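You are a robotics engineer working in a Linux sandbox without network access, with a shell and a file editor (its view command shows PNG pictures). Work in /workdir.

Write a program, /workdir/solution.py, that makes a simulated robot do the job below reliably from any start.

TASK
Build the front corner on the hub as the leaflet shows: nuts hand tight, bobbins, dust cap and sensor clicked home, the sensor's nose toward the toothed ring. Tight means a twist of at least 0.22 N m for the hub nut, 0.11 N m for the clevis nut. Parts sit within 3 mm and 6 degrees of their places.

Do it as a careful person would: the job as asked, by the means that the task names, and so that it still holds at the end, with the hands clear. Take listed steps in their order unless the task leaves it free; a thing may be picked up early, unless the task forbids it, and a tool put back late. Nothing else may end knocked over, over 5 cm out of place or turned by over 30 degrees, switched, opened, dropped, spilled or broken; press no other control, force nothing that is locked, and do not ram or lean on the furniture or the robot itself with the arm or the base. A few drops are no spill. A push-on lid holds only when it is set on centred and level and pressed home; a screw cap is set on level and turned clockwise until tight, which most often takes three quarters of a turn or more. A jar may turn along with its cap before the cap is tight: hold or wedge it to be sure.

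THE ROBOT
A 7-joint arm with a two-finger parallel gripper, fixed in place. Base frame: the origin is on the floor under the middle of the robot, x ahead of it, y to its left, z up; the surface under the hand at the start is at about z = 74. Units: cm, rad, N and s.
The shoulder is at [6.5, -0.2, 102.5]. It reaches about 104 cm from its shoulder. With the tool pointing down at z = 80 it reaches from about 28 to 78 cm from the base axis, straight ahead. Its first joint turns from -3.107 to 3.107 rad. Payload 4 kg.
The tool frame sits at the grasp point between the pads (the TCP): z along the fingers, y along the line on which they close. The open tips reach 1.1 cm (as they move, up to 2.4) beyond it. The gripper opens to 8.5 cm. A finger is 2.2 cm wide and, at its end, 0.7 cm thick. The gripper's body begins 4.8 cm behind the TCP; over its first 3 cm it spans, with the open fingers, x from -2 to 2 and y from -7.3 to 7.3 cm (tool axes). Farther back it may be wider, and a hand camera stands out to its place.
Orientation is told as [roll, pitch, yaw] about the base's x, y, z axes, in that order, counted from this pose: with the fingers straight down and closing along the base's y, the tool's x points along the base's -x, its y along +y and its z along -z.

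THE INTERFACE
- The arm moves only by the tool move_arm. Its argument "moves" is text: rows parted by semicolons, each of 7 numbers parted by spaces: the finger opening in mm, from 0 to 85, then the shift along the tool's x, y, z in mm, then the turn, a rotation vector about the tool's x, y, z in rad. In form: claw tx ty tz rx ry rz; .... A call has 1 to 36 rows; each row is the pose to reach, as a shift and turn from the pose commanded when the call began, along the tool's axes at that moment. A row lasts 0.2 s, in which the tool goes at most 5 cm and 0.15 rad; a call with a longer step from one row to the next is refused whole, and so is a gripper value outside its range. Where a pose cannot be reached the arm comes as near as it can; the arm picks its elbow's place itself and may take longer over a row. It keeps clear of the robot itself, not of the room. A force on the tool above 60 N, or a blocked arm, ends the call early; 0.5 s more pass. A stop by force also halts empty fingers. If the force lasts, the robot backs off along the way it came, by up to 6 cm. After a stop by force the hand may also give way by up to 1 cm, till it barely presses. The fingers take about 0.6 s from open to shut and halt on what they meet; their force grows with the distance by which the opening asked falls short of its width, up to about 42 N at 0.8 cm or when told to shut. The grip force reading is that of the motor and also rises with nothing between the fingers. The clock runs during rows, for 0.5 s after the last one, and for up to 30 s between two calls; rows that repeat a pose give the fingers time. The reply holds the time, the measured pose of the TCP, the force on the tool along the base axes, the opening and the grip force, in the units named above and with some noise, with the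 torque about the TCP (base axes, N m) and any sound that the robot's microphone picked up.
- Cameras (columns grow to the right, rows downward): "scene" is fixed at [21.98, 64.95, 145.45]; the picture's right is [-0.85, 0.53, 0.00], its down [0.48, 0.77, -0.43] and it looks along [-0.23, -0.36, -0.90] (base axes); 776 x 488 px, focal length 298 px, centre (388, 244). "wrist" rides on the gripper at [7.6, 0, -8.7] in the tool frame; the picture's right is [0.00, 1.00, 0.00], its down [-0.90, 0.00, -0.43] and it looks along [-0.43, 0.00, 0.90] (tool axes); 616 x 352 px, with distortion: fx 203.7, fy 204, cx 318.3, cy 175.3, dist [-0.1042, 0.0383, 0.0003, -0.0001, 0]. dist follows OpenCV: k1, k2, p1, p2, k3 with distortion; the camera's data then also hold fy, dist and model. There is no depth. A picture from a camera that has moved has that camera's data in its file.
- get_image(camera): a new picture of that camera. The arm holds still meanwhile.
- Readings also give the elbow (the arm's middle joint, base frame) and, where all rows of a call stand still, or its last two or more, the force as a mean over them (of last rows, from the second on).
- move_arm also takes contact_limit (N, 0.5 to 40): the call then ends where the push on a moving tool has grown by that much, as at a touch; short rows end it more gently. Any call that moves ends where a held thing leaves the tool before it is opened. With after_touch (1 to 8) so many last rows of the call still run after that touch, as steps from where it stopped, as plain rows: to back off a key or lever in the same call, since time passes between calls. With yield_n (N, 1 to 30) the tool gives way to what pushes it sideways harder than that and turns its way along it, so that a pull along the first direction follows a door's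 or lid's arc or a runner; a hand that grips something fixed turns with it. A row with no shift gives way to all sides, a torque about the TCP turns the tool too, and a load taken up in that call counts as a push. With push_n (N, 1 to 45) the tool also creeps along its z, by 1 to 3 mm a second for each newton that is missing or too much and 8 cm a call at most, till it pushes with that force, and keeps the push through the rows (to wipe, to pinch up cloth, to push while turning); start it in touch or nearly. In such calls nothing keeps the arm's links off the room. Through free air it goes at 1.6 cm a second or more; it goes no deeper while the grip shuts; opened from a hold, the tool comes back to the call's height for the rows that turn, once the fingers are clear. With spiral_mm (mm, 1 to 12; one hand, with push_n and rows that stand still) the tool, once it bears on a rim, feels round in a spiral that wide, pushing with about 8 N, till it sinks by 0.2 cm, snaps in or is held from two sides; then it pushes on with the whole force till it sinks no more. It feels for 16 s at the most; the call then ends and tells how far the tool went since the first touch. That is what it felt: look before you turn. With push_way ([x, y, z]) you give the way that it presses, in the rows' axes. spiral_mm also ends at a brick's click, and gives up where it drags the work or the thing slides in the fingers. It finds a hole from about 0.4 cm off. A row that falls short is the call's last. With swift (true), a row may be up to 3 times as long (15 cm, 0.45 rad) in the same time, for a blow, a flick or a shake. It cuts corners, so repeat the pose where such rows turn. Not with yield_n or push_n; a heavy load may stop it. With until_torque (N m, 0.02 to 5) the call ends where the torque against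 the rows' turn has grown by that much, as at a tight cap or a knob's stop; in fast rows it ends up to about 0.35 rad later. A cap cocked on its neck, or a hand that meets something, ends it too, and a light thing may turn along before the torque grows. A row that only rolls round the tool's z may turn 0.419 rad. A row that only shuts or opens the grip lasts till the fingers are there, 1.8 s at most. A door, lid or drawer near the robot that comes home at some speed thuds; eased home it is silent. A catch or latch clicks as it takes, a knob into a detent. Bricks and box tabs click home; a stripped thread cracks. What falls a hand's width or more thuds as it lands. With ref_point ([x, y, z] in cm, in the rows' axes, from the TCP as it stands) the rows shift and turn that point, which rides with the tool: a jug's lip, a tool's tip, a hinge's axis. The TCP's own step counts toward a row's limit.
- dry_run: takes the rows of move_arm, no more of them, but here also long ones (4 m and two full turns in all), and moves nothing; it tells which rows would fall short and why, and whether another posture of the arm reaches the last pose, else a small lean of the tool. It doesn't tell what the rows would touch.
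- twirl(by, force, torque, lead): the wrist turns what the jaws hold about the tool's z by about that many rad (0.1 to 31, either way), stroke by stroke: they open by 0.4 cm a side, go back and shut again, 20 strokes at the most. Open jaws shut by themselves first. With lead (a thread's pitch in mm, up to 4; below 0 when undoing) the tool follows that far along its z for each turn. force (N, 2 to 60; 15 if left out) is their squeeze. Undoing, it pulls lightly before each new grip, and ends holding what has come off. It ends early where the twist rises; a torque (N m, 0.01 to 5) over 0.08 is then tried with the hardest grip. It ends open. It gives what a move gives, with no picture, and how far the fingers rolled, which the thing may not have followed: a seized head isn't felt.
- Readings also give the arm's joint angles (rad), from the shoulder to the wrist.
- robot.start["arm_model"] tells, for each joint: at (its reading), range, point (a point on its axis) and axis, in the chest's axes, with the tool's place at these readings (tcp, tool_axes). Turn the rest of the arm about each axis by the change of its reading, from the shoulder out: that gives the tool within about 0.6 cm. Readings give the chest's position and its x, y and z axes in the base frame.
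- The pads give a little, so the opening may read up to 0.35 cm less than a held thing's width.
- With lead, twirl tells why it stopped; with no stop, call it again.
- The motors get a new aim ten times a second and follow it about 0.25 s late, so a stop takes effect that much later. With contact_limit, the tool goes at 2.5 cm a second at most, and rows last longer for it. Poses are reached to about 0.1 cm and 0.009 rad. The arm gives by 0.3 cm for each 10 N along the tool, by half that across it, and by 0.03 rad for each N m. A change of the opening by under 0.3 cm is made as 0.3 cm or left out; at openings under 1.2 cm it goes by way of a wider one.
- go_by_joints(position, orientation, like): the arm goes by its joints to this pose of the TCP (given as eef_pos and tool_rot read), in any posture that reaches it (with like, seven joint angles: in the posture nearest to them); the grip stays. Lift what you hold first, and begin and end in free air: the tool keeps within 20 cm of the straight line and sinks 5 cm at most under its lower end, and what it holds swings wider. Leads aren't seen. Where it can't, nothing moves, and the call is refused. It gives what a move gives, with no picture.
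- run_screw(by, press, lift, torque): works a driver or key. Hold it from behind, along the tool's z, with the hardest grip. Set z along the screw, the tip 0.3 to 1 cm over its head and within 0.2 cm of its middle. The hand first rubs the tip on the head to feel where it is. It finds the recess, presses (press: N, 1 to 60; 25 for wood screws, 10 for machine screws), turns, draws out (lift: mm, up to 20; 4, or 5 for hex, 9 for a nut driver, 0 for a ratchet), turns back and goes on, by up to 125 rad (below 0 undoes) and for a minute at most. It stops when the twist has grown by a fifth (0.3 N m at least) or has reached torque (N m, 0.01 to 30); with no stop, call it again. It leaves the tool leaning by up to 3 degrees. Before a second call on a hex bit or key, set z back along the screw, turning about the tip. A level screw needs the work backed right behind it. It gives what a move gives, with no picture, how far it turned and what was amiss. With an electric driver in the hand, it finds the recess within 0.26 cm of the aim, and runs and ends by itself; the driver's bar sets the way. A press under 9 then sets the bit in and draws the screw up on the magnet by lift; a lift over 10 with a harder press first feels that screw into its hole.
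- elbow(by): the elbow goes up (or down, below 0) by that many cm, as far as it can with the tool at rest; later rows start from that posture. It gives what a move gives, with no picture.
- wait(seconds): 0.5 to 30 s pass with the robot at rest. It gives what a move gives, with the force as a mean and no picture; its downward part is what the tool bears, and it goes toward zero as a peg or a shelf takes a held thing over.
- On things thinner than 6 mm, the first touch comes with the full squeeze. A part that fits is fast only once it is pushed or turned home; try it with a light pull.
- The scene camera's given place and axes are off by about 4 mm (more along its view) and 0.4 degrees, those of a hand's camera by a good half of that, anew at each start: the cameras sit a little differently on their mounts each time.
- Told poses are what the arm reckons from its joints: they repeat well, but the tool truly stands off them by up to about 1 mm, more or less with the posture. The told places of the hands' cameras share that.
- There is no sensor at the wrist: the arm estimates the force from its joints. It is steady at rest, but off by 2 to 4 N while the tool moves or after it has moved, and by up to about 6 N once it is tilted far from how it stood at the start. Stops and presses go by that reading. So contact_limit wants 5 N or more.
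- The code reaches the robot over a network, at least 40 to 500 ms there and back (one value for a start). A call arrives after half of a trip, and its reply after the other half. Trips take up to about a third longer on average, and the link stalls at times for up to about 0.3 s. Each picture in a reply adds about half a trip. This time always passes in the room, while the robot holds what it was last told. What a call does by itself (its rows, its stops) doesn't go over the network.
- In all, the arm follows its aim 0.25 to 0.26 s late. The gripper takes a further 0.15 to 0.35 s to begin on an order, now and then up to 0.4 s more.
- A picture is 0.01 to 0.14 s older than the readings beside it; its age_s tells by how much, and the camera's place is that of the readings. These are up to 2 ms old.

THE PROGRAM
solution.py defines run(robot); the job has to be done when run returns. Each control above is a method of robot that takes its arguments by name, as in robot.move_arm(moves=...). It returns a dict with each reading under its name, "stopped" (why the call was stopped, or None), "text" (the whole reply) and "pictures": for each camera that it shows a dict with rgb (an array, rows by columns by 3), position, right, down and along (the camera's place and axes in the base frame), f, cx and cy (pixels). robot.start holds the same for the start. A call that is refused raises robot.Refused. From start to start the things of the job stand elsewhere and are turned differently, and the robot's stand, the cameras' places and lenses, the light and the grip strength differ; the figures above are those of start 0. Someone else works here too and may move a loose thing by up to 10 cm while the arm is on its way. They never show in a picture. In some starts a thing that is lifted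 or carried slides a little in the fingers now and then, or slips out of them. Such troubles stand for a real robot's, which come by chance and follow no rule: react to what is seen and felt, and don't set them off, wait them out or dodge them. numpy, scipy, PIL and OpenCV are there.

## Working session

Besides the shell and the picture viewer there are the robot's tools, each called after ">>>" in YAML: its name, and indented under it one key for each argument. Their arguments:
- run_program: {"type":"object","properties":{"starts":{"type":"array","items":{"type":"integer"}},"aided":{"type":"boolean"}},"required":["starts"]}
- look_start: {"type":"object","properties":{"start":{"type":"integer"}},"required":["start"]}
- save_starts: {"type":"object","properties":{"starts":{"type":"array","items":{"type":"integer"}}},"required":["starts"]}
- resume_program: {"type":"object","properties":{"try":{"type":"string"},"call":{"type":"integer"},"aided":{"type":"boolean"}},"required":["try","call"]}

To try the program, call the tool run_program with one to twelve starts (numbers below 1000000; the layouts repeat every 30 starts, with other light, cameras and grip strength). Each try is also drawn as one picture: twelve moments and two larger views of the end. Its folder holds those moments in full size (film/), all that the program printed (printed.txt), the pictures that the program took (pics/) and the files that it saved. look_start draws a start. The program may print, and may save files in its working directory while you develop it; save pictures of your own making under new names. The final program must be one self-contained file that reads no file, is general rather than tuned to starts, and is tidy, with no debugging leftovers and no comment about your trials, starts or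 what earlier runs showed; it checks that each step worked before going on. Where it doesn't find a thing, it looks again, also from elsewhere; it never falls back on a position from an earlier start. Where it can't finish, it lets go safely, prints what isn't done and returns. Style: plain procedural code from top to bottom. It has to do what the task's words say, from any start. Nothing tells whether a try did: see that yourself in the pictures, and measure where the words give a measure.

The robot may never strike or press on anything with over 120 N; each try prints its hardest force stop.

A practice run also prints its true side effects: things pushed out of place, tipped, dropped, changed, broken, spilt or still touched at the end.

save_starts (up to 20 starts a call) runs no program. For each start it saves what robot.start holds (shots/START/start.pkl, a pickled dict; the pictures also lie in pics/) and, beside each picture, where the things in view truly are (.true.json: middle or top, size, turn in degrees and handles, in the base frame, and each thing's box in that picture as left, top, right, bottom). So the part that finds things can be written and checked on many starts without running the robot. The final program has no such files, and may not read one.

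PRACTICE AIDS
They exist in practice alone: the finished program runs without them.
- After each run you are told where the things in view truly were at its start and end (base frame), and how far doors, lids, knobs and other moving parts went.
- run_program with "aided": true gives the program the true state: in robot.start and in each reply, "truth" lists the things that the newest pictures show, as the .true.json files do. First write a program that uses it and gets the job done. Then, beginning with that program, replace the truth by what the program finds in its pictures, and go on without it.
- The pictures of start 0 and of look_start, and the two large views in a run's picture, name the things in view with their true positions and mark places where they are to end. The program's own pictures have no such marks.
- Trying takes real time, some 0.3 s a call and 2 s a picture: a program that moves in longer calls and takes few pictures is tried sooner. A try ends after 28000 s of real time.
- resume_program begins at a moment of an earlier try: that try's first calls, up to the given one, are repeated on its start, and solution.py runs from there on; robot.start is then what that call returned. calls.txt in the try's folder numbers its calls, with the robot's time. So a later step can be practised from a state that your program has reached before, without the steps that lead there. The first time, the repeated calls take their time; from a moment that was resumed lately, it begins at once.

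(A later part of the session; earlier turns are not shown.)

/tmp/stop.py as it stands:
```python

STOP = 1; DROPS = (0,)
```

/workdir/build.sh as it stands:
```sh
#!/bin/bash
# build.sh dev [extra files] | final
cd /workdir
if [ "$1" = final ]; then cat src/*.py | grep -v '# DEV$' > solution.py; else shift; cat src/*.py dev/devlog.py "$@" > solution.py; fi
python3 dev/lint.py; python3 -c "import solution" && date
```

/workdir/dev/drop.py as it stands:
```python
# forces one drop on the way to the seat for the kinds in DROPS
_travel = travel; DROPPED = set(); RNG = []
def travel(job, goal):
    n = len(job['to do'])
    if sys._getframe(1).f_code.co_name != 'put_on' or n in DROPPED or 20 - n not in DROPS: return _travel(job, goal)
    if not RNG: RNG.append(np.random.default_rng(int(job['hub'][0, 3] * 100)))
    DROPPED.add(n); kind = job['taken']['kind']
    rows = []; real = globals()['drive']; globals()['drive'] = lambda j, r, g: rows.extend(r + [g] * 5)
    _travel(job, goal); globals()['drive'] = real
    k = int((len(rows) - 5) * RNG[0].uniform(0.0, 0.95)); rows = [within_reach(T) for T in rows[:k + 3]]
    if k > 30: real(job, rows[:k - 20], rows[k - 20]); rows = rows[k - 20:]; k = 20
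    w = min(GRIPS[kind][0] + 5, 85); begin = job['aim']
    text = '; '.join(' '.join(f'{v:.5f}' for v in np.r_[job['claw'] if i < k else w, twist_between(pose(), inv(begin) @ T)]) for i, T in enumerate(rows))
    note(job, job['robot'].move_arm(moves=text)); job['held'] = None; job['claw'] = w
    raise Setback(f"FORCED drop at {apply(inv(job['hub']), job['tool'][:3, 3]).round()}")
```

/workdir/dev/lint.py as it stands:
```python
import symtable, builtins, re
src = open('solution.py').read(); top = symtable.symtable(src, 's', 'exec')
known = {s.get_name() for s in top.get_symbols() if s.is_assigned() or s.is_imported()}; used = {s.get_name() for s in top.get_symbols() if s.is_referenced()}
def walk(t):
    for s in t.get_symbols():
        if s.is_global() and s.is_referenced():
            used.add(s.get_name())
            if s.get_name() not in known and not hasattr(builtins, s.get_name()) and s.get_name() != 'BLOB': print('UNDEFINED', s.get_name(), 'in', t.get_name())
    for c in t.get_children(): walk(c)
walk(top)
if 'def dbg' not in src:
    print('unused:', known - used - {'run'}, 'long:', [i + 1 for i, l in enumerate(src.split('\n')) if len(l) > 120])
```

>>> run_program:
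  starts: [110,115,116,118,119,120]

```text
start 110: the program ran to its end; ended at 184 s after 68 calls; force stops 0; side effects: none; picture: runs/047_start110/film.png
truly, at the start (base frame, cm): floating brake disc middle [15.4, 63.0, 75.8], turned -44.0 degrees; seal ring middle [10.6, 40.8, 74.4], turned -24.0 degrees; wheel bearing middle [18.0, 35.6, 74.6], turned -50.0 degrees; bearing spacer middle [29.5, 52.3, 74.7], turned 95.0 degrees; front upright middle [63.6, 22.8, 76.9], turned 159.0 degrees; wheel bearing middle [28.2, 31.2, 74.6], turned 178.0 degrees; toothed speed ring middle [32.4, 19.9, 74.5], turned -29.0 degrees; camber shim middle [62.2, 6.7, 75.3], turned 34.0 degrees; ball joint clevis middle [50.4, 5.1, 74.6], turned -58.0 degrees; hub nut middle [41.0, 11.8, 74.6], turned 140.0 degrees; dust cap middle [42.4, 19.0, 74.7], turned -65.0 degrees; speed sensor middle [54.7, 14.4, 76.3], turned -55.0 degrees; clevis nut middle [58.1, -2.7, 74.5], turned -49.0 degrees; clevis nut middle [61.9, 0.1, 74.5], turned 25.0 degrees; sensor rest middle [54.9, 14.1, 74.8], turned -55.0 degrees; shim rest middle [62.2, 6.7, 74.6], turned -56.0 degrees
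truly, at the end (base frame, cm): floating brake disc middle [37.5, 37.6, 78.4], turned 75.0 degrees; seal ring middle [10.6, 40.8, 74.4], turned -24.0 degrees; wheel bearing middle [16.7, 33.4, 74.6], turned -55.0 degrees; bearing spacer middle [29.3, 52.5, 74.7], turned 88.0 degrees; front upright middle [63.6, 22.8, 76.9], turned 159.0 degrees; wheel bearing middle [28.2, 31.2, 74.6], turned 178.0 degrees; toothed speed ring middle [32.4, 19.9, 74.5], turned -29.0 degrees; camber shim middle [62.2, 6.7, 75.3], turned 34.0 degrees; ball joint clevis middle [50.4, 5.1, 74.6], turned -58.0 degrees; drive bobbin middle [-1.0, 54.7, 75.4], turned -48.0 degrees; drive bobbin middle [1.8, 51.6, 75.4], turned -48.0 degrees; drive bobbin middle [4.6, 48.4, 75.4], turned -48.0 degrees; drive bobbin middle [2.1, 57.5, 75.4], turned -48.0 degrees; drive bobbin middle [4.9, 54.4, 75.4], turned -48.0 degrees; drive bobbin middle [7.7, 51.2, 75.4], turned -48.0 degrees; hub nut middle [41.0, 11.8, 74.6], turned 140.0 degrees
Setback: FORCED drop at [-11.  58. 169.].
Not fitted: bobbin, bobbin, bobbin, bobbin, bobbin, bobbin, seal ring, bearing, spacer, upright, bearing, toothed ring, hub nut, dust cap, sensor, shim, clevis, clevis nut, clevis nut

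start 115: the program ran to its end; ended at 167 s after 65 calls; force stops 0; side effects: none; picture: runs/047_start115/film.png
truly, at the start (base frame, cm): floating brake disc middle [54.4, 37.7, 75.8], turned -91.0 degrees; seal ring middle [42.6, 23.5, 74.4], turned -99.0 degrees; wheel bearing middle [51.7, 22.4, 74.6], turned 177.0 degrees; bearing spacer middle [66.3, 4.5, 74.7], turned -141.0 degrees; front upright middle [71.0, -32.1, 76.9], turned 76.0 degrees; wheel bearing middle [63.2, 17.9, 74.6], turned 92.0 degrees; toothed speed ring middle [36.9, -1.4, 74.5], turned 6.0 degrees; camber shim middle [53.6, -36.4, 75.3], turned -17.0 degrees; ball joint clevis middle [39.3, -26.9, 74.6], turned -50.0 degrees; drive bobbin middle [34.5, 40.6, 75.4], turned -84.0 degrees; drive bobbin middle [35.0, 36.4, 75.4], turned -84.0 degrees; drive bobbin middle [35.4, 32.3, 75.4], turned -84.0 degrees; drive bobbin middle [38.7, 41.1, 75.4], turned -84.0 degrees; drive bobbin middle [39.1, 36.9, 75.4], turned -84.0 degrees; drive bobbin middle [39.6, 32.7, 75.4], turned -84.0 degrees; hub nut middle [37.3, -11.4, 74.6], turned -67.0 degrees
truly, at the end (base frame, cm): floating brake disc middle [52.9, 5.1, 78.4], turned 90.0 degrees; seal ring middle [42.6, 23.5, 74.4], turned -99.0 degrees; wheel bearing middle [51.7, 22.4, 74.6], turned 177.0 degrees; bearing spacer middle [66.3, 4.5, 74.7], turned -141.0 degrees; front upright middle [71.0, -32.1, 76.9], turned 76.0 degrees; wheel bearing middle [63.2, 17.9, 74.6], turned 92.0 degrees; toothed speed ring middle [36.9, -1.4, 74.5], turned 6.0 degrees; camber shim middle [53.6, -36.4, 75.3], turned -17.0 degrees; ball joint clevis middle [39.3, -26.9, 74.6], turned -50.0 degrees; drive bobbin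 middle [34.5, 40.6, 75.4], turned -84.0 degrees; drive bobbin middle [35.0, 36.4, 75.4], turned -84.0 degrees; drive bobbin middle [35.4, 32.3, 75.4], turned -84.0 degrees; drive bobbin middle [38.7, 41.1, 75.4], turned -84.0 degrees; drive bobbin middle [39.1, 36.9, 75.4], turned -84.0 degrees; drive bobbin middle [39.6, 32.7, 75.4], turned -84.0 degrees; hub nut middle [37.3, -11.4, 74.6], turned -67.0 degrees
Setback: FORCED drop at [-255.   12.   78.].
Not fitted: bobbin, bobbin, bobbin, bobbin, bobbin, bobbin, seal ring, bearing, spacer, upright, bearing, toothed ring, hub nut, dust cap, sensor, shim, clevis, clevis nut, clevis nut

start 116: the program ran to its end; ended at 114 s after 46 calls; force stops 0; side effects: none; picture: runs/047_start116/film.png
truly, at the start (base frame, cm): floating brake disc middle [21.1, 65.6, 75.8], turned -58.0 degrees; seal ring middle [16.4, 39.9, 74.4], turned -51.0 degrees; wheel bearing middle [23.5, 36.0, 74.6], turned -43.0 degrees; bearing spacer middle [29.3, 29.9, 74.7], turned -7.0 degrees; front upright middle [66.0, 29.8, 76.9], turned 160.0 degrees; wheel bearing middle [29.0, 50.5, 74.6], turned -28.0 degrees; toothed speed ring middle [41.8, 20.7, 74.5], turned -35.0 degrees; camber shim middle [66.2, 10.7, 75.3], turned 52.0 degrees; ball joint clevis middle [53.8, 5.2, 74.6], turned -51.0 degrees; drive bobbin middle [4.2, 55.4, 75.4], turned -55.0 degrees; drive bobbin middle [6.6, 51.9, 75.4], turned -55.0 degrees; drive bobbin middle [9.0, 48.5, 75.4], turned -55.0 degrees; drive bobbin middle [7.7, 57.7, 75.4], turned -55.0 degrees; drive bobbin middle [10.0, 54.3, 75.4], turned -55.0 degrees; drive bobbin middle [12.4, 50.8, 75.4], turned -55.0 degrees; hub nut middle [48.0, 14.7, 74.6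], turned -32.0 degrees
truly, at the end (base frame, cm): floating brake disc middle [40.9, 41.0, 78.4], turned 14.0 degrees; seal ring middle [16.4, 39.9, 74.4], turned -51.0 degrees; wheel bearing middle [23.5, 36.0, 74.6], turned -43.0 degrees; bearing spacer middle [29.3, 29.9, 74.7], turned -7.0 degrees; front upright middle [66.0, 29.8, 76.9], turned 160.0 degrees; wheel bearing middle [29.0, 50.5, 74.6], turned -28.0 degrees; toothed speed ring middle [41.8, 20.7, 74.5], turned -35.0 degrees; camber shim middle [66.2, 10.7, 75.3], turned 52.0 degrees; ball joint clevis middle [53.8, 5.2, 74.6], turned -51.0 degrees; drive bobbin middle [4.2, 55.4, 75.4], turned -55.0 degrees; drive bobbin middle [6.6, 51.9, 75.4], turned -55.0 degrees; drive bobbin middle [9.0, 48.5, 75.4], turned -55.0 degrees; drive bobbin middle [7.7, 57.7, 75.4], turned -55.0 degrees; drive bobbin middle [10.0, 54.3, 75.4], turned -55.0 degrees; drive bobbin middle [12.4, 50.8, 75.4], turned -55.0 degrees; hub nut middle [48.0, 14.7, 74.6], turned -32.0 degrees
Setback: FORCED drop at [37. 63. 89.].
Not fitted: bobbin, bobbin, bobbin, bobbin, bobbin, bobbin, seal ring, bearing, spacer, upright, bearing, toothed ring, hub nut, dust cap, sensor, shim, clevis, clevis nut, clevis nut

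start 118: the program ran to its end; ended at 156 s after 62 calls; force stops 0; side effects: none; picture: runs/047_start118/film.png
truly, at the start (base frame, cm): floating brake disc middle [28.5, 65.6, 75.8], turned -35.0 degrees; seal ring middle [21.9, 50.0, 74.4], turned -22.0 degrees; wheel bearing middle [34.6, 33.5, 74.6], turned -59.0 degrees; bearing spacer middle [44.0, 26.4, 74.7], turned -36.0 degrees; front upright middle [79.4, 21.7, 76.9], turned 105.0 degrees; wheel bearing middle [35.0, 47.4, 74.6], turned -164.0 degrees; toothed speed ring middle [50.2, 20.4, 74.5], turned 9.0 degrees; camber shim middle [72.6, 9.3, 75.3], turned 49.0 degrees; ball joint clevis middle [70.6, -5.4, 74.6], turned 180.0 degrees; drive bobbin middle [6.9, 56.8, 75.4], turned -34.0 degrees; drive bobbin middle [10.3, 54.5, 75.4], turned -34.0 degrees; drive bobbin middle [13.8, 52.2, 75.4], turned -34.0 degrees; drive bobbin middle [9.2, 60.3, 75.4], turned -34.0 degrees; drive bobbin middle [12.7, 58.0, 75.4], turned -34.0 degrees; drive bobbin middle [16.2, 55.7, 75.4], turned -34.0 degrees; hub nut middle [55.4, 12.6, 74.6], turned -21.0 degrees
truly, at the end (base frame, cm): floating brake disc middle [48.1, 41.0, 78.4], turned -45.0 degrees; seal ring middle [21.9, 50.0, 74.4], turned -22.0 degrees; wheel bearing middle [34.6, 33.5, 74.6], turned -59.0 degrees; bearing spacer middle [44.0, 26.4, 74.7], turned -36.0 degrees; front upright middle [79.4, 21.7, 76.9], turned 105.0 degrees; wheel bearing middle [35.0, 47.4, 74.6], turned -164.0 degrees; toothed speed ring middle [50.2, 20.4, 74.5], turned 9.0 degrees; camber shim middle [72.6, 9.3, 75.3], turned 49.0 degrees; ball joint clevis middle [70.6, -5.4, 74.6], turned 180.0 degrees; drive bobbin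 middle [6.9, 56.8, 75.4], turned -34.0 degrees; drive bobbin middle [10.3, 54.5, 75.4], turned -34.0 degrees; drive bobbin middle [13.8, 52.2, 75.4], turned -34.0 degrees; drive bobbin middle [9.2, 60.3, 75.4], turned -34.0 degrees; drive bobbin middle [12.7, 58.0, 75.4], turned -34.0 degrees; drive bobbin middle [16.2, 55.7, 75.4], turned -34.0 degrees; hub nut middle [55.4, 12.6, 74.6], turned -21.0 degrees
Setback: FORCED drop at [-240.   48.   71.].
Not fitted: bobbin, bobbin, bobbin, bobbin, bobbin, bobbin, seal ring, bearing, spacer, upright, bearing, toothed ring, hub nut, dust cap, sensor, shim, clevis, clevis nut, clevis nut

start 119: the program ran to its end; ended at 151 s after 63 calls; force stops 0; side effects: none; picture: runs/047_start119/film.png
truly, at the start (base frame, cm): floating brake disc middle [71.3, 41.9, 75.8], turned -84.0 degrees; seal ring middle [58.6, 27.0, 74.4], turned 72.0 degrees; wheel bearing middle [70.6, 26.0, 74.6], turned -56.0 degrees; bearing spacer middle [54.5, 4.9, 74.7], turned 121.0 degrees; front upright middle [79.6, -16.9, 76.9], turned 80.0 degrees; wheel bearing middle [83.1, 29.9, 74.6], turned -172.0 degrees; toothed speed ring middle [50.5, -4.2, 74.5], turned -109.0 degrees; camber shim middle [68.9, -31.1, 75.3], turned -16.0 degrees; ball joint clevis middle [53.3, -21.3, 74.6], turned -22.0 degrees; drive bobbin middle [51.6, 46.2, 75.4], turned -104.0 degrees; drive bobbin middle [50.6, 42.1, 75.4], turned -104.0 degrees; drive bobbin middle [49.6, 38.0, 75.4], turned -104.0 degrees; drive bobbin middle [55.7, 45.2, 75.4], turned -104.0 degrees; drive bobbin middle [54.7, 41.1, 75.4], turned -104.0 degrees; drive bobbin middle [53.7, 37.0, 75.4], turned -104.0 degrees; hub nut middle [54.0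, -11.4, 74.6], turned -94.0 degrees
truly, at the end (base frame, cm): floating brake disc middle [68.0, 10.0, 78.4], turned 30.0 degrees; seal ring middle [58.6, 27.0, 74.4], turned 72.0 degrees; wheel bearing middle [66.7, 31.9, 74.6], turned -55.0 degrees; bearing spacer middle [54.5, 4.9, 74.7], turned 121.0 degrees; front upright middle [79.6, -16.9, 76.9], turned 80.0 degrees; wheel bearing middle [83.1, 29.9, 74.6], turned -172.0 degrees; toothed speed ring middle [50.5, -4.2, 74.5], turned -109.0 degrees; camber shim middle [68.9, -31.1, 75.3], turned -16.0 degrees; ball joint clevis middle [53.3, -21.3, 74.6], turned -22.0 degrees; drive bobbin middle [51.6, 46.2, 75.4], turned -104.0 degrees; drive bobbin middle [50.6, 42.1, 75.4], turned -104.0 degrees; drive bobbin middle [49.6, 38.0, 75.4], turned -104.0 degrees; drive bobbin middle [55.7, 45.2, 75.4], turned -104.0 degrees; drive bobbin middle [54.7, 41.1, 75.4], turned -104.0 degrees; drive bobbin middle [53.7, 37.0, 75.4], turned -104.0 degrees; hub nut middle [54.0, -11.4, 74.6], turned -94.0 degrees
Setback: FORCED drop at [-170.    4.   88.].
Not fitted: bobbin, bobbin, bobbin, bobbin, bobbin, bobbin, seal ring, bearing, spacer, upright, bearing, toothed ring, hub nut, dust cap, sensor, shim, clevis, clevis nut, clevis nut

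start 120: the program ran to its end; ended at 151 s after 64 calls; force stops 0; side effects: none; picture: runs/047_start120/film.png
truly, at the start (base frame, cm): floating brake disc middle [22.6, 65.4, 75.8], turned -20.0 degrees; seal ring middle [12.8, 51.4, 74.4], turned -176.0 degrees; wheel bearing middle [29.4, 29.7, 74.6], turned -55.0 degrees; bearing spacer middle [22.8, 39.1, 74.7], turned 105.0 degrees; front upright middle [75.8, 32.0, 76.9], turned -79.0 degrees; wheel bearing middle [54.4, 48.0, 74.6], turned -110.0 degrees; toothed speed ring middle [38.9, 24.8, 74.5], turned -76.0 degrees; camber shim middle [68.6, 19.1, 75.3], turned 21.0 degrees; ball joint clevis middle [49.6, 12.0, 74.6], turned 87.0 degrees; drive bobbin middle [-2.0, 58.9, 75.4], turned -47.0 degrees; drive bobbin middle [0.9, 55.9, 75.4], turned -47.0 degrees; drive bobbin middle [3.8, 52.8, 75.4], turned -47.0 degrees; drive bobbin middle [1.1, 61.8, 75.4], turned -47.0 degrees; drive bobbin middle [4.0, 58.7, 75.4], turned -47.0 degrees; drive bobbin middle [6.8, 55.7, 75.4], turned -47.0 degrees; hub nut middle [43.1, 17.3, 74.6], turned -36.0 degrees
truly, at the end (base frame, cm): floating brake disc middle [37.6, 44.6, 78.4], turned -45.0 degrees; seal ring middle [12.8, 51.4, 74.4], turned -176.0 degrees; wheel bearing middle [29.4, 29.7, 74.6], turned -55.0 degrees; bearing spacer middle [22.8, 39.1, 74.7], turned 105.0 degrees; front upright middle [75.8, 32.0, 76.9], turned -79.0 degrees; wheel bearing middle [54.4, 48.0, 74.6], turned -110.0 degrees; toothed speed ring middle [38.9, 24.8, 74.5], turned -76.0 degrees; camber shim middle [68.6, 19.1, 75.3], turned 21.0 degrees; ball joint clevis middle [49.6, 12.0, 74.6], turned 87.0 degrees; drive bobbin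 middle [-2.0, 58.9, 75.4], turned -47.0 degrees; drive bobbin middle [0.9, 55.9, 75.4], turned -47.0 degrees; drive bobbin middle [3.8, 52.8, 75.4], turned -47.0 degrees; drive bobbin middle [1.1, 61.8, 75.4], turned -47.0 degrees; drive bobbin middle [4.0, 58.7, 75.4], turned -47.0 degrees; drive bobbin middle [6.8, 55.7, 75.4], turned -47.0 degrees; hub nut middle [43.1, 17.3, 74.6], turned -36.0 degrees
Setback: FORCED drop at [-226.    7.  124.].
Not fitted: bobbin, bobbin, bobbin, bobbin, bobbin, bobbin, seal ring, bearing, spacer, upright, bearing, toothed ring, hub nut, dust cap, sensor, shim, clevis, clevis nut, clevis nut
```

```bash
cd /workdir; ./R 047 | cut -c1-900
```

```text
##### runs/047_start110
0 brake disc: #30 !! FORCED drop at [-11 58 169.] =0.24c0.12(-0.7 0.4 -0.9) lean0.032 yaw-0.002 #44 stock spacer 1 [] #44 stock bearing 1 [(0.82, -21, -109)] #50 examine brake disc 1.11 at [-184 -53 10.] [-0.05 -0.07 1 ] over -0.1 h h =0.99(0.7 0.5 -1.6) yaw0.005 
1 bobbin:
68 65 real 294
##### runs/047_start115
0 brake disc: #30 !! FORCED drop at [-255 12 78.] #44 examine brake disc 1.12 at [-324 13 18.] [ 0 -0 1.] over 16.0 h h h =0.99(0.3 -1.2 -1.7) yaw0.0 
1 bobbin:
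65 62 real 268
##### runs/047_start116
0 brake disc: #31 !! FORCED drop at [37 63 89.] =0.97(-0.4 -0.8 0.1) yaw-0.021 =0.99(0.1 -0.2 0.2) yaw0.0 
1 bobbin:
46 43 real 234
##### runs/047_start118
0 brake disc: #30 !! FORCED drop at [-240 48 71.] #44 examine brake disc 1.14 at [-312 35 18.] [-0 0 1.] over 15.5 H0.89[-0.4 1.8 39 0] (0.53 -0.5) h =0.92(0.4 -0.0 -1.6) yaw0.001 
1 bobbin:
62 59 real 264
##### runs/047_start119
0 brake disc: #30 !! FORCED drop at [-170 4 88.] #38 stock bearing 1 [(0.84, -199, 150)] #44 examine brake disc 1.12 at [-258 27 17.] [0.04 0 1 ] over 11.2 h h =0.9(-0.2 -0.0 -0.9) yaw-0.0 
1 bobbin:
63 60 real 280
##### runs/047_start120
0 brake disc: #30 !! FORCED drop at [-226 7 124.] #44 examine brake disc 1.08 at [-178 32 16.] [0.05 0.02 1 ] over 9.4 h h =0.98(1.5 -0.0 -1.4) yaw-0.002 
1 bobbin:
64 61 real 277
```

```bash
cd /workdir; printf '\nDROPS = (5, 6, 10, 12, 13, 15, 16, 17, 18); STOP = 15; STEPS = STEPS[:1] + STEPS[5:]\n' > /tmp/stop.py && bash build.sh dev dev/drop.py /tmp/stop.py
```

```text
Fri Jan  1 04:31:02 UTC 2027
```

>>> run_program:
  starts: [110,115,116,118,119,120,100,101]

```text
start 110: the program ran to its end; ended at 1489 s after 607 calls; force stops 0; side effects: none; picture: runs/048_start110/film.png
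truly, at the start (base frame, cm): floating brake disc middle [15.4, 63.0, 75.8], turned -44.0 degrees; seal ring middle [10.6, 40.8, 74.4], turned -24.0 degrees; wheel bearing middle [18.0, 35.6, 74.6], turned -50.0 degrees; bearing spacer middle [29.5, 52.3, 74.7], turned 95.0 degrees; front upright middle [63.6, 22.8, 76.9], turned 159.0 degrees; wheel bearing middle [28.2, 31.2, 74.6], turned 178.0 degrees; toothed speed ring middle [32.4, 19.9, 74.5], turned -29.0 degrees; camber shim middle [62.2, 6.7, 75.3], turned 34.0 degrees; ball joint clevis middle [50.4, 5.1, 74.6], turned -58.0 degrees; hub nut middle [41.0, 11.8, 74.6], turned 140.0 degrees; dust cap middle [42.4, 19.0, 74.7], turned -65.0 degrees; speed sensor middle [54.7, 14.4, 76.3], turned -55.0 degrees; clevis nut middle [58.1, -2.7, 74.5], turned -49.0 degrees; clevis nut middle [61.9, 0.1, 74.5], turned 25.0 degrees; sensor rest middle [54.9, 14.1, 74.8], turned -55.0 degrees; shim rest middle [62.2, 6.7, 74.6], turned -56.0 degrees
truly, at the end (base frame, cm): floating brake disc middle [37.5, 37.5, 78.4], turned -45.0 degrees; wheel bearing middle [37.5, 37.5, 83.5], turned -124.0 degrees; front upright middle [38.4, 36.6, 83.1], turned -45.0 degrees; toothed speed ring middle [37.5, 37.5, 84.7], turned -52.0 degrees; camber shim middle [17.3, 48.2, 74.1], turned 78.0 degrees; ball joint clevis middle [50.4, 5.1, 74.6], turned -58.0 degrees; drive bobbin middle [-1.0, 54.7, 75.4], turned -48.0 degrees; drive bobbin middle [1.8, 51.6, 75.4], turned -48.0 degrees; drive bobbin middle [4.6, 48.4, 75.4], turned -48.0 degrees; drive bobbin middle [36.0, 42.9, 78.7], turned -90.0 degrees; drive bobbin middle [9.4, 57.8, 75.0], turned -29.0 degrees; drive bobbin middle [38.9, 32.1, 78.7], turned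 -62.0 degrees; hub nut middle [37.5, 37.5, 85.9], turned 75.0 degrees; dust cap middle [37.5, 37.5, 87.2], turned -6.0 degrees; speed sensor middle [40.5, 34.6, 84.3], turned -46.0 degrees; clevis nut middle [58.1, -2.7, 74.5], turned -49.0 degrees
Setback: the brake disc is not in the fingers as it was.
Setback: FORCED drop at [-392. -108.   99.].
Setback: FORCED drop at [-229.  -86.  100.].
Setback: the bearing is not where it was seen.
Setback: the bearing cannot be fitted the way it is held.
Setback: the bearing slipped out of the fingers.
Setback: FORCED drop at [218.  54. 118.].
Setback: FORCED drop at [ -1.   0. 175.].
Setback: FORCED drop at [  8.  -8. 177.].
Setback: FORCED drop at [113. -11. 163.].
Setback: FORCED drop at [ 19. -11. 170.].
Setback: the fingers did not close well on the shim.
Setback: the fingers did not close well on the shim.
Setback: the fingers did not close well on the shim.
Setback: the fingers did not close well on the shim.
Setback: the fingers did not close well on the shim.
Setback: the fingers did not close well on the shim.
Setback: the fingers did not close well on the shim.
Stopped: the shim could not be fitted.
Not fitted: shim, clevis, clevis nut, clevis nut

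start 115: the program ran to its end; ended at 602 s after 284 calls; force stops 0; side effects: none; picture: runs/048_start115/film.png
truly, at the start (base frame, cm): floating brake disc middle [54.4, 37.7, 75.8], turned -91.0 degrees; seal ring middle [42.6, 23.5, 74.4], turned -99.0 degrees; wheel bearing middle [51.7, 22.4, 74.6], turned 177.0 degrees; bearing spacer middle [66.3, 4.5, 74.7], turned -141.0 degrees; front upright middle [71.0, -32.1, 76.9], turned 76.0 degrees; wheel bearing middle [63.2, 17.9, 74.6], turned 92.0 degrees; toothed speed ring middle [36.9, -1.4, 74.5], turned 6.0 degrees; camber shim middle [53.6, -36.4, 75.3], turned -17.0 degrees; ball joint clevis middle [39.3, -26.9, 74.6], turned -50.0 degrees; drive bobbin middle [34.5, 40.6, 75.4], turned -84.0 degrees; drive bobbin middle [35.0, 36.4, 75.4], turned -84.0 degrees; drive bobbin middle [35.4, 32.3, 75.4], turned -84.0 degrees; drive bobbin middle [38.7, 41.1, 75.4], turned -84.0 degrees; drive bobbin middle [39.1, 36.9, 75.4], turned -84.0 degrees; drive bobbin middle [39.6, 32.7, 75.4], turned -84.0 degrees; hub nut middle [37.3, -11.4, 74.6], turned -67.0 degrees
truly, at the end (base frame, cm): floating brake disc middle [53.0, 5.0, 78.4], turned -30.0 degrees; seal ring middle [53.0, 5.0, 79.8], turned -146.0 degrees; wheel bearing middle [53.0, 5.0, 80.8], turned 101.0 degrees; bearing spacer middle [53.0, 5.0, 82.2], turned 69.0 degrees; front upright middle [65.0, -18.9, 75.8], turned -112.0 degrees; wheel bearing middle [63.2, 17.9, 74.6], turned 92.0 degrees; toothed speed ring middle [36.9, -1.4, 74.5], turned 6.0 degrees; camber shim middle [53.6, -36.4, 75.3], turned -17.0 degrees; ball joint clevis middle [39.3, -26.9, 74.6], turned -50.0 degrees; drive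 bobbin middle [34.5, 40.6, 75.4], turned -84.0 degrees; drive bobbin middle [35.0, 36.4, 75.4], turned -84.0 degrees; drive bobbin middle [55.8, 9.8, 78.7], turned -99.0 degrees; drive bobbin middle [38.7, 41.1, 75.4], turned -84.0 degrees; drive bobbin middle [40.0, 35.6, 76.3], turned -93.0 degrees; drive bobbin middle [50.2, 0.1, 78.7], turned -131.0 degrees; hub nut middle [37.3, -11.4, 74.6], turned -67.0 degrees
Setback: FORCED drop at [-252.  -96.  100.].
Setback: the fingers met something on their way to the bobbin.
Setback: FORCED drop at [-277. -135.   80.].
Setback: the fingers did not close well on the seal ring.
Setback: FORCED drop at [ 75.  15. 168.].
Setback: no upright is to be seen.
Stopped: the upright could not be fitted.
Not fitted: upright, bearing, toothed ring, hub nut, dust cap, sensor, shim, clevis, clevis nut, clevis nut

start 116: the program ran to its end; ended at 614 s after 332 calls; force stops 0; side effects: none; picture: runs/048_start116/film.png
truly, at the start (base frame, cm): floating brake disc middle [21.1, 65.6, 75.8], turned -58.0 degrees; seal ring middle [16.4, 39.9, 74.4], turned -51.0 degrees; wheel bearing middle [23.5, 36.0, 74.6], turned -43.0 degrees; bearing spacer middle [29.3, 29.9, 74.7], turned -7.0 degrees; front upright middle [66.0, 29.8, 76.9], turned 160.0 degrees; wheel bearing middle [29.0, 50.5, 74.6], turned -28.0 degrees; toothed speed ring middle [41.8, 20.7, 74.5], turned -35.0 degrees; camber shim middle [66.2, 10.7, 75.3], turned 52.0 degrees; ball joint clevis middle [53.8, 5.2, 74.6], turned -51.0 degrees; drive bobbin middle [4.2, 55.4, 75.4], turned -55.0 degrees; drive bobbin middle [6.6, 51.9, 75.4], turned -55.0 degrees; drive bobbin middle [9.0, 48.5, 75.4], turned -55.0 degrees; drive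 bobbin middle [7.7, 57.7, 75.4], turned -55.0 degrees; drive bobbin middle [10.0, 54.3, 75.4], turned -55.0 degrees; drive bobbin middle [12.4, 50.8, 75.4], turned -55.0 degrees; hub nut middle [48.0, 14.7, 74.6], turned -32.0 degrees
truly, at the end (base frame, cm): floating brake disc middle [41.0, 41.0, 78.4], turned 15.0 degrees; wheel bearing middle [23.5, 36.0, 74.6], turned -43.0 degrees; bearing spacer middle [41.0, 41.0, 82.2], turned -6.0 degrees; front upright middle [59.5, 44.8, 77.6], turned -65.0 degrees; wheel bearing middle [41.0, 41.0, 80.8], turned -117.0 degrees; toothed speed ring middle [41.8, 20.7, 74.5], turned -35.0 degrees; camber shim middle [66.2, 10.7, 75.3], turned 52.0 degrees; ball joint clevis middle [53.8, 5.2, 74.6], turned -51.0 degrees; drive bobbin middle [4.2, 55.4, 75.4], turned -55.0 degrees; drive bobbin middle [6.6, 51.9, 75.4], turned -55.0 degrees; drive bobbin middle [9.0, 48.4, 75.4], turned -55.0 degrees; drive bobbin middle [42.5, 35.6, 78.7], turned -82.0 degrees; drive bobbin middle [39.6, 46.4, 78.7], turned -163.0 degrees; drive bobbin middle [12.4, 50.8, 75.4], turned -55.0 degrees; hub nut middle [48.0, 14.7, 74.6], turned -32.0 degrees; dust cap middle [51.4, 24.2, 74.7], turned -39.0 degrees
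Setback: FORCED drop at [-214.  -67.   99.].
Setback: the fingers met something on their way to the bobbin.
Setback: FORCED drop at [-355. -117.   79.].
Setback: the seal ring slipped out of the fingers.
Setback: the bearing slipped out of the fingers.
Setback: FORCED drop at [ 28.   7. 184.].
Setback: no upright is to be seen.
Stopped: the upright could not be fitted.
Not fitted: upright, bearing, toothed ring, hub nut, dust cap, sensor, shim, clevis, clevis nut, clevis nut

start 118: the program ran to its end; ended at 1435 s after 602 calls; force stops 0; side effects: fc bobbin4 on the floor; picture: runs/048_start118/film.png
truly, at the start (base frame, cm): floating brake disc middle [28.5, 65.6, 75.8], turned -35.0 degrees; seal ring middle [21.9, 50.0, 74.4], turned -22.0 degrees; wheel bearing middle [34.6, 33.5, 74.6], turned -59.0 degrees; bearing spacer middle [44.0, 26.4, 74.7], turned -36.0 degrees; front upright middle [79.4, 21.7, 76.9], turned 105.0 degrees; wheel bearing middle [35.0, 47.4, 74.6], turned -164.0 degrees; toothed speed ring middle [50.2, 20.4, 74.5], turned 9.0 degrees; camber shim middle [72.6, 9.3, 75.3], turned 49.0 degrees; ball joint clevis middle [70.6, -5.4, 74.6], turned 180.0 degrees; drive bobbin middle [6.9, 56.8, 75.4], turned -34.0 degrees; drive bobbin middle [10.3, 54.5, 75.4], turned -34.0 degrees; drive bobbin middle [13.8, 52.2, 75.4], turned -34.0 degrees; drive bobbin middle [9.2, 60.3, 75.4], turned -34.0 degrees; drive bobbin middle [12.7, 58.0, 75.4], turned -34.0 degrees; drive bobbin middle [16.2, 55.7, 75.4], turned -34.0 degrees; hub nut middle [55.4, 12.6, 74.6], turned -21.0 degrees
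truly, at the end (base frame, cm): floating brake disc middle [48.1, 41.0, 78.4], turned -105.0 degrees; wheel bearing middle [48.1, 41.0, 83.5], turned -31.0 degrees; front upright middle [49.0, 40.1, 83.1], turned -45.0 degrees; toothed speed ring middle [48.1, 41.0, 84.7], turned 10.0 degrees; camber shim middle [68.0, 15.2, 75.4], turned 68.0 degrees; ball joint clevis middle [70.6, -5.4, 74.6], turned 180.0 degrees; drive bobbin middle [6.8, 56.8, 75.4], turned -34.0 degrees; drive bobbin middle [10.3, 54.5, 75.4], turned -34.0 degrees; drive bobbin middle [46.6, 46.4, 78.7], turned -49.0 degrees; drive bobbin middle [9.2, 60.3, 75.4], turned -34.0 degrees; drive bobbin middle [49.5, 35.6, 78.7], turned 107.0 degrees; hub nut middle [48.1, 41.0, 85.9], turned 135.0 degrees; dust cap middle [48.1, 41.0, 87.2], turned -34.0 degrees; speed sensor middle [51.1, 38.1, 84.3], turned -45.0 degrees; clevis nut middle [55.9, 5.1, 74.5], turned -22.0 degrees; clevis nut middle [64.0, -1.3, 74.5], turned -23.0 degrees
Setback: FORCED drop at [-307.  -99.   98.].
Setback: FORCED drop at [ 23. -34. 166.].
Setback: FORCED drop at [  3.   2. 187.].
Setback: FORCED drop at [  0.   0. 175.].
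Setback: FORCED drop at [ 92. -54. 144.].
Setback: FORCED drop at [255. -39. 111.].
Setback: the sensor slipped out of the fingers.
Setback: FORCED drop at [246. -35. 104.].
Setback: the fingers met something on their way to the shim.
Setback: the fingers met something on their way to the shim.
Setback: the fingers met something on their way to the shim.
Setback: the fingers met something on their way to the shim.
Setback: the fingers met something on their way to the shim.
Setback: the fingers met something on their way to the shim.
Setback: the fingers met something on their way to the shim.
Stopped: the shim could not be fitted.
Not fitted: shim, clevis, clevis nut, clevis nut

start 119: the program ran to its end; ended at 1162 s after 427 calls; force stops 0; side effects: none; picture: runs/048_start119/film.png
truly, at the start (base frame, cm): floating brake disc middle [71.3, 41.9, 75.8], turned -84.0 degrees; seal ring middle [58.6, 27.0, 74.4], turned 72.0 degrees; wheel bearing middle [70.6, 26.0, 74.6], turned -56.0 degrees; bearing spacer middle [54.5, 4.9, 74.7], turned 121.0 degrees; front upright middle [79.6, -16.9, 76.9], turned 80.0 degrees; wheel bearing middle [83.1, 29.9, 74.6], turned -172.0 degrees; toothed speed ring middle [50.5, -4.2, 74.5], turned -109.0 degrees; camber shim middle [68.9, -31.1, 75.3], turned -16.0 degrees; ball joint clevis middle [53.3, -21.3, 74.6], turned -22.0 degrees; drive bobbin middle [51.6, 46.2, 75.4], turned -104.0 degrees; drive bobbin middle [50.6, 42.1, 75.4], turned -104.0 degrees; drive bobbin middle [49.6, 38.0, 75.4], turned -104.0 degrees; drive bobbin middle [55.7, 45.2, 75.4], turned -104.0 degrees; drive bobbin middle [54.7, 41.1, 75.4], turned -104.0 degrees; drive bobbin middle [53.7, 37.0, 75.4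], turned -104.0 degrees; hub nut middle [54.0, -11.4, 74.6], turned -94.0 degrees
truly, at the end (base frame, cm): floating brake disc middle [68.0, 10.0, 78.4], turned 30.0 degrees; wheel bearing middle [68.0, 10.0, 83.5], turned -103.0 degrees; front upright middle [68.0, 8.7, 83.1], turned -90.0 degrees; toothed speed ring middle [68.0, 9.9, 84.7], turned -94.0 degrees; camber shim middle [68.9, -31.1, 75.3], turned -16.0 degrees; ball joint clevis middle [53.3, -21.3, 74.6], turned -22.0 degrees; drive bobbin middle [51.6, 46.2, 75.4], turned -104.0 degrees; drive bobbin middle [50.6, 42.1, 75.4], turned -104.0 degrees; drive bobbin middle [49.6, 38.0, 75.4], turned -104.0 degrees; drive bobbin middle [65.2, 5.1, 78.7], turned 2.0 degrees; drive bobbin middle [54.7, 41.1, 75.4], turned -104.0 degrees; drive bobbin middle [70.8, 14.8, 78.7], turned -155.0 degrees; hub nut middle [68.0, 10.0, 85.8], turned -33.0 degrees; dust cap middle [63.4, -7.8, 74.7], turned -93.0 degrees; speed sensor middle [61.8, -14.8, 76.3], turned -56.0 degrees; clevis nut middle [63.7, -32.8, 74.5], turned -111.0 degrees
Setback: FORCED drop at [-48.  28. 101.].
Setback: FORCED drop at [-71. -57. 113.].
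Setback: FORCED drop at [ 80.  22. 160.].
Setback: FORCED drop at [ 141. -174.   84.].
Setback: FORCED drop at [ 10.  -6. 176.].
Setback: the hub nut did not come tight.
Setback: row 1 steps farther than a row can; nothing moved.
Setback: row 1 steps farther than a row can; nothing moved.
Setback: row 1 steps farther than a row can; nothing moved.
Setback: row 1 steps farther than a row can; nothing moved.
Setback: row 1 steps farther than a row can; nothing moved.
Setback: row 1 steps farther than a row can; nothing moved.
Stopped: the hub nut could not be fitted.
Not fitted: hub nut, dust cap, sensor, shim, clevis, clevis nut, clevis nut

start 120: the program ran to its end; ended at 1343 s after 594 calls; force stops 0; side effects: none; picture: runs/048_start120/film.png
truly, at the start (base frame, cm): floating brake disc middle [22.6, 65.4, 75.8], turned -20.0 degrees; seal ring middle [12.8, 51.4, 74.4], turned -176.0 degrees; wheel bearing middle [29.4, 29.7, 74.6], turned -55.0 degrees; bearing spacer middle [22.8, 39.1, 74.7], turned 105.0 degrees; front upright middle [75.8, 32.0, 76.9], turned -79.0 degrees; wheel bearing middle [54.4, 48.0, 74.6], turned -110.0 degrees; toothed speed ring middle [38.9, 24.8, 74.5], turned -76.0 degrees; camber shim middle [68.6, 19.1, 75.3], turned 21.0 degrees; ball joint clevis middle [49.6, 12.0, 74.6], turned 87.0 degrees; drive bobbin middle [-2.0, 58.9, 75.4], turned -47.0 degrees; drive bobbin middle [0.9, 55.9, 75.4], turned -47.0 degrees; drive bobbin middle [3.8, 52.8, 75.4], turned -47.0 degrees; drive bobbin middle [1.1, 61.8, 75.4], turned -47.0 degrees; drive bobbin middle [4.0, 58.7, 75.4], turned -47.0 degrees; drive bobbin middle [6.8, 55.7, 75.4], turned -47.0 degrees; hub nut middle [43.1, 17.3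, 74.6], turned -36.0 degrees
truly, at the end (base frame, cm): floating brake disc middle [37.5, 44.6, 78.4], turned -45.0 degrees; wheel bearing middle [37.5, 44.6, 83.5], turned -87.0 degrees; front upright middle [38.4, 43.7, 83.1], turned -45.0 degrees; toothed speed ring middle [37.4, 44.5, 84.7], turned -62.0 degrees; camber shim middle [49.5, 32.0, 74.1], turned 63.0 degrees; ball joint clevis middle [49.6, 12.0, 74.6], turned 87.0 degrees; drive bobbin middle [-2.0, 58.9, 75.4], turned -47.0 degrees; drive bobbin middle [0.9, 55.9, 75.4], turned -47.0 degrees; drive bobbin middle [36.0, 50.0, 78.7], turned -47.0 degrees; drive bobbin middle [1.1, 61.8, 75.4], turned -47.0 degrees; drive bobbin middle [4.8, 58.5, 76.3], turned -32.0 degrees; drive bobbin middle [38.9, 39.1, 78.7], turned -45.0 degrees; hub nut middle [37.5, 44.5, 85.9], turned 75.0 degrees; dust cap middle [37.5, 44.5, 87.2], turned -71.0 degrees; speed sensor middle [40.4, 41.7, 84.3], turned -46.0 degrees; clevis nut middle [60.5, 13.6, 74.5], turned -24.0 degrees
Setback: FORCED drop at [-265.  -96.   99.].
Setback: FORCED drop at [ 24. -36. 154.].
Setback: FORCED drop at [350. 187.  88.].
Setback: FORCED drop at [ 124. -107.  100.].
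Setback: FORCED drop at [ 31. -20. 176.].
Setback: FORCED drop at [227.  39. 105.].
Setback: the fingers did not close well on the sensor.
Setback: FORCED drop at [129.  17. 139.].
Setback: the fingers did not close well on the shim.
Setback: the fingers did not close well on the shim.
Setback: the fingers did not close well on the shim.
Setback: the fingers met something on their way to the shim.
Setback: the fingers met something on their way to the shim.
Setback: the fingers met something on their way to the shim.
Setback: the fingers met something on their way to the shim.
Stopped: the shim could not be fitted.
Not fitted: shim, clevis, clevis nut, clevis nut

start 100: the program ran to its end; ended at 629 s after 325 calls; force stops 0; side effects: none; picture: runs/048_start100/film.png
truly, at the start (base frame, cm): floating brake disc middle [26.3, 72.8, 75.8], turned -55.0 degrees; seal ring middle [21.6, 53.2, 74.4], turned -80.0 degrees; wheel bearing middle [37.4, 60.4, 74.6], turned -110.0 degrees; bearing spacer middle [52.5, 20.6, 74.7], turned -16.0 degrees; front upright middle [75.6, 37.7, 76.9], turned 127.0 degrees; wheel bearing middle [48.3, 69.2, 74.6], turned 115.0 degrees; toothed speed ring middle [46.4, 29.1, 74.5], turned -72.0 degrees; camber shim middle [71.5, 13.7, 75.3], turned 43.0 degrees; ball joint clevis middle [59.7, 14.9, 74.6], turned 108.0 degrees; drive bobbin middle [6.8, 64.1, 75.4], turned -41.0 degrees; drive bobbin middle [9.9, 61.3, 75.4], turned -41.0 degrees; drive bobbin middle [13.1, 58.5, 75.4], turned -41.0 degrees; drive bobbin middle [9.5, 67.2, 75.4], turned -41.0 degrees; drive bobbin middle [12.7, 64.4, 75.4], turned -41.0 degrees; drive bobbin middle [15.8, 61.7, 75.4], turned -41.0 degrees; hub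 nut middle [65.5, 24.9, 74.6], turned -14.0 degrees
truly, at the end (base frame, cm): floating brake disc middle [48.1, 48.1, 78.4], turned 15.0 degrees; wheel bearing middle [37.4, 60.4, 74.6], turned -110.0 degrees; bearing spacer middle [48.1, 48.1, 82.2], turned -16.0 degrees; front upright middle [69.9, 56.7, 76.9], turned -35.0 degrees; wheel bearing middle [48.1, 48.1, 80.8], turned 104.0 degrees; toothed speed ring middle [46.4, 29.1, 74.5], turned -72.0 degrees; camber shim middle [71.5, 13.7, 75.3], turned 43.0 degrees; ball joint clevis middle [59.7, 14.9, 74.6], turned 108.0 degrees; drive bobbin middle [6.8, 64.1, 75.4], turned -41.0 degrees; drive bobbin middle [9.9, 61.3, 75.4], turned -41.0 degrees; drive bobbin middle [13.1, 58.5, 75.4], turned -41.0 degrees; drive bobbin middle [9.6, 67.3, 75.4], turned -46.0 degrees; drive bobbin middle [49.5, 42.7, 78.7], turned -46.0 degrees; drive bobbin middle [46.6, 53.5, 78.7], turned -1.0 degrees; hub nut middle [65.5, 24.9, 74.6], turned -14.0 degrees; dust cap middle [58.8, 27.6, 74.7], turned 21.0 degrees
Setback: FORCED drop at [-84.   9. 101.].
Setback: FORCED drop at [-367. -128.   98.].
Setback: FORCED drop at [  3.  -1. 184.].
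Setback: the fingers did not close well on the upright.
Setback: no upright is to be seen.
Stopped: the upright could not be fitted.
Not fitted: upright, bearing, toothed ring, hub nut, dust cap, sensor, shim, clevis, clevis nut, clevis nut

start 101: the program ran to its end; ended at 1334 s after 563 calls; force stops 0; side effects: none; picture: runs/048_start101/film.png
truly, at the start (base frame, cm): floating brake disc middle [31.6, 71.3, 75.8], turned -56.0 degrees; seal ring middle [25.4, 53.1, 74.4], turned -30.0 degrees; wheel bearing middle [42.4, 57.7, 74.6], turned 73.0 degrees; bearing spacer middle [33.9, 44.9, 74.7], turned -77.0 degrees; front upright middle [86.0, 30.8, 76.9], turned -124.0 degrees; wheel bearing middle [37.7, 35.5, 74.6], turned -57.0 degrees; toothed speed ring middle [46.5, 27.2, 74.5], turned -5.0 degrees; camber shim middle [74.3, 15.1, 75.3], turned 32.0 degrees; ball joint clevis middle [63.8, 7.6, 74.6], turned -45.0 degrees; drive bobbin middle [11.9, 61.9, 75.4], turned -49.0 degrees; drive bobbin middle [14.6, 58.7, 75.4], turned -49.0 degrees; drive bobbin middle [17.4, 55.5, 75.4], turned -49.0 degrees; drive bobbin middle [15.1, 64.6, 75.4], turned -49.0 degrees; drive bobbin middle [17.8, 61.4, 75.4], turned -49.0 degrees; drive bobbin middle [20.5, 58.2, 75.4], turned -49.0 degrees; hub nut middle [50.8, 19.8, 74.6], turned 40.0 degrees
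truly, at the end (base frame, cm): floating brake disc middle [51.6, 44.6, 78.4], turned -105.0 degrees; wheel bearing middle [51.6, 44.6, 83.5], turned 28.0 degrees; front upright middle [52.5, 43.7, 83.1], turned -45.0 degrees; toothed speed ring middle [51.7, 44.6, 84.7], turned 28.0 degrees; ball joint clevis middle [44.9, 51.3, 84.6], turned -45.0 degrees; drive bobbin middle [11.9, 61.9, 75.4], turned -49.0 degrees; drive bobbin middle [53.1, 39.1, 78.7], turned -21.0 degrees; drive bobbin middle [17.4, 55.5, 75.4], turned -49.0 degrees; drive bobbin middle [15.1, 64.6, 75.4], turned -49.0 degrees; drive bobbin middle [50.2, 50.0, 78.7], turned 115.0 degrees; drive bobbin middle [20.5, 58.2, 75.4], turned -49.0 degrees; hub nut middle [51.6, 44.6, 85.9], turned 76.0 degrees; dust cap middle [51.6, 44.6, 87.2], turned -75.0 degrees; speed sensor middle [54.6, 41.6, 84.3], turned -45.0 degrees; clevis nut middle [47.5, 51.8, 85.7], turned -58.0 degrees; clevis nut middle [66.3, 18.4, 74.5], turned -170.0 degrees
Setback: FORCED drop at [-181.  -34.  100.].
Setback: FORCED drop at [ 48. -27. 100.].
Setback: the bobbin did not click.
Setback: FORCED drop at [125.  25. 154.].
Setback: FORCED drop at [  72. -131.  100.].
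Setback: FORCED drop at [ 162. -173.   91.].
Setback: FORCED drop at [154. -10. 143.].
Setback: FORCED drop at [336. -45.  84.].
Setback: FORCED drop at [ 210. -114.  109.].
Setback: FORCED drop at [366. -64. 100.].
Not fitted: clevis nut
```

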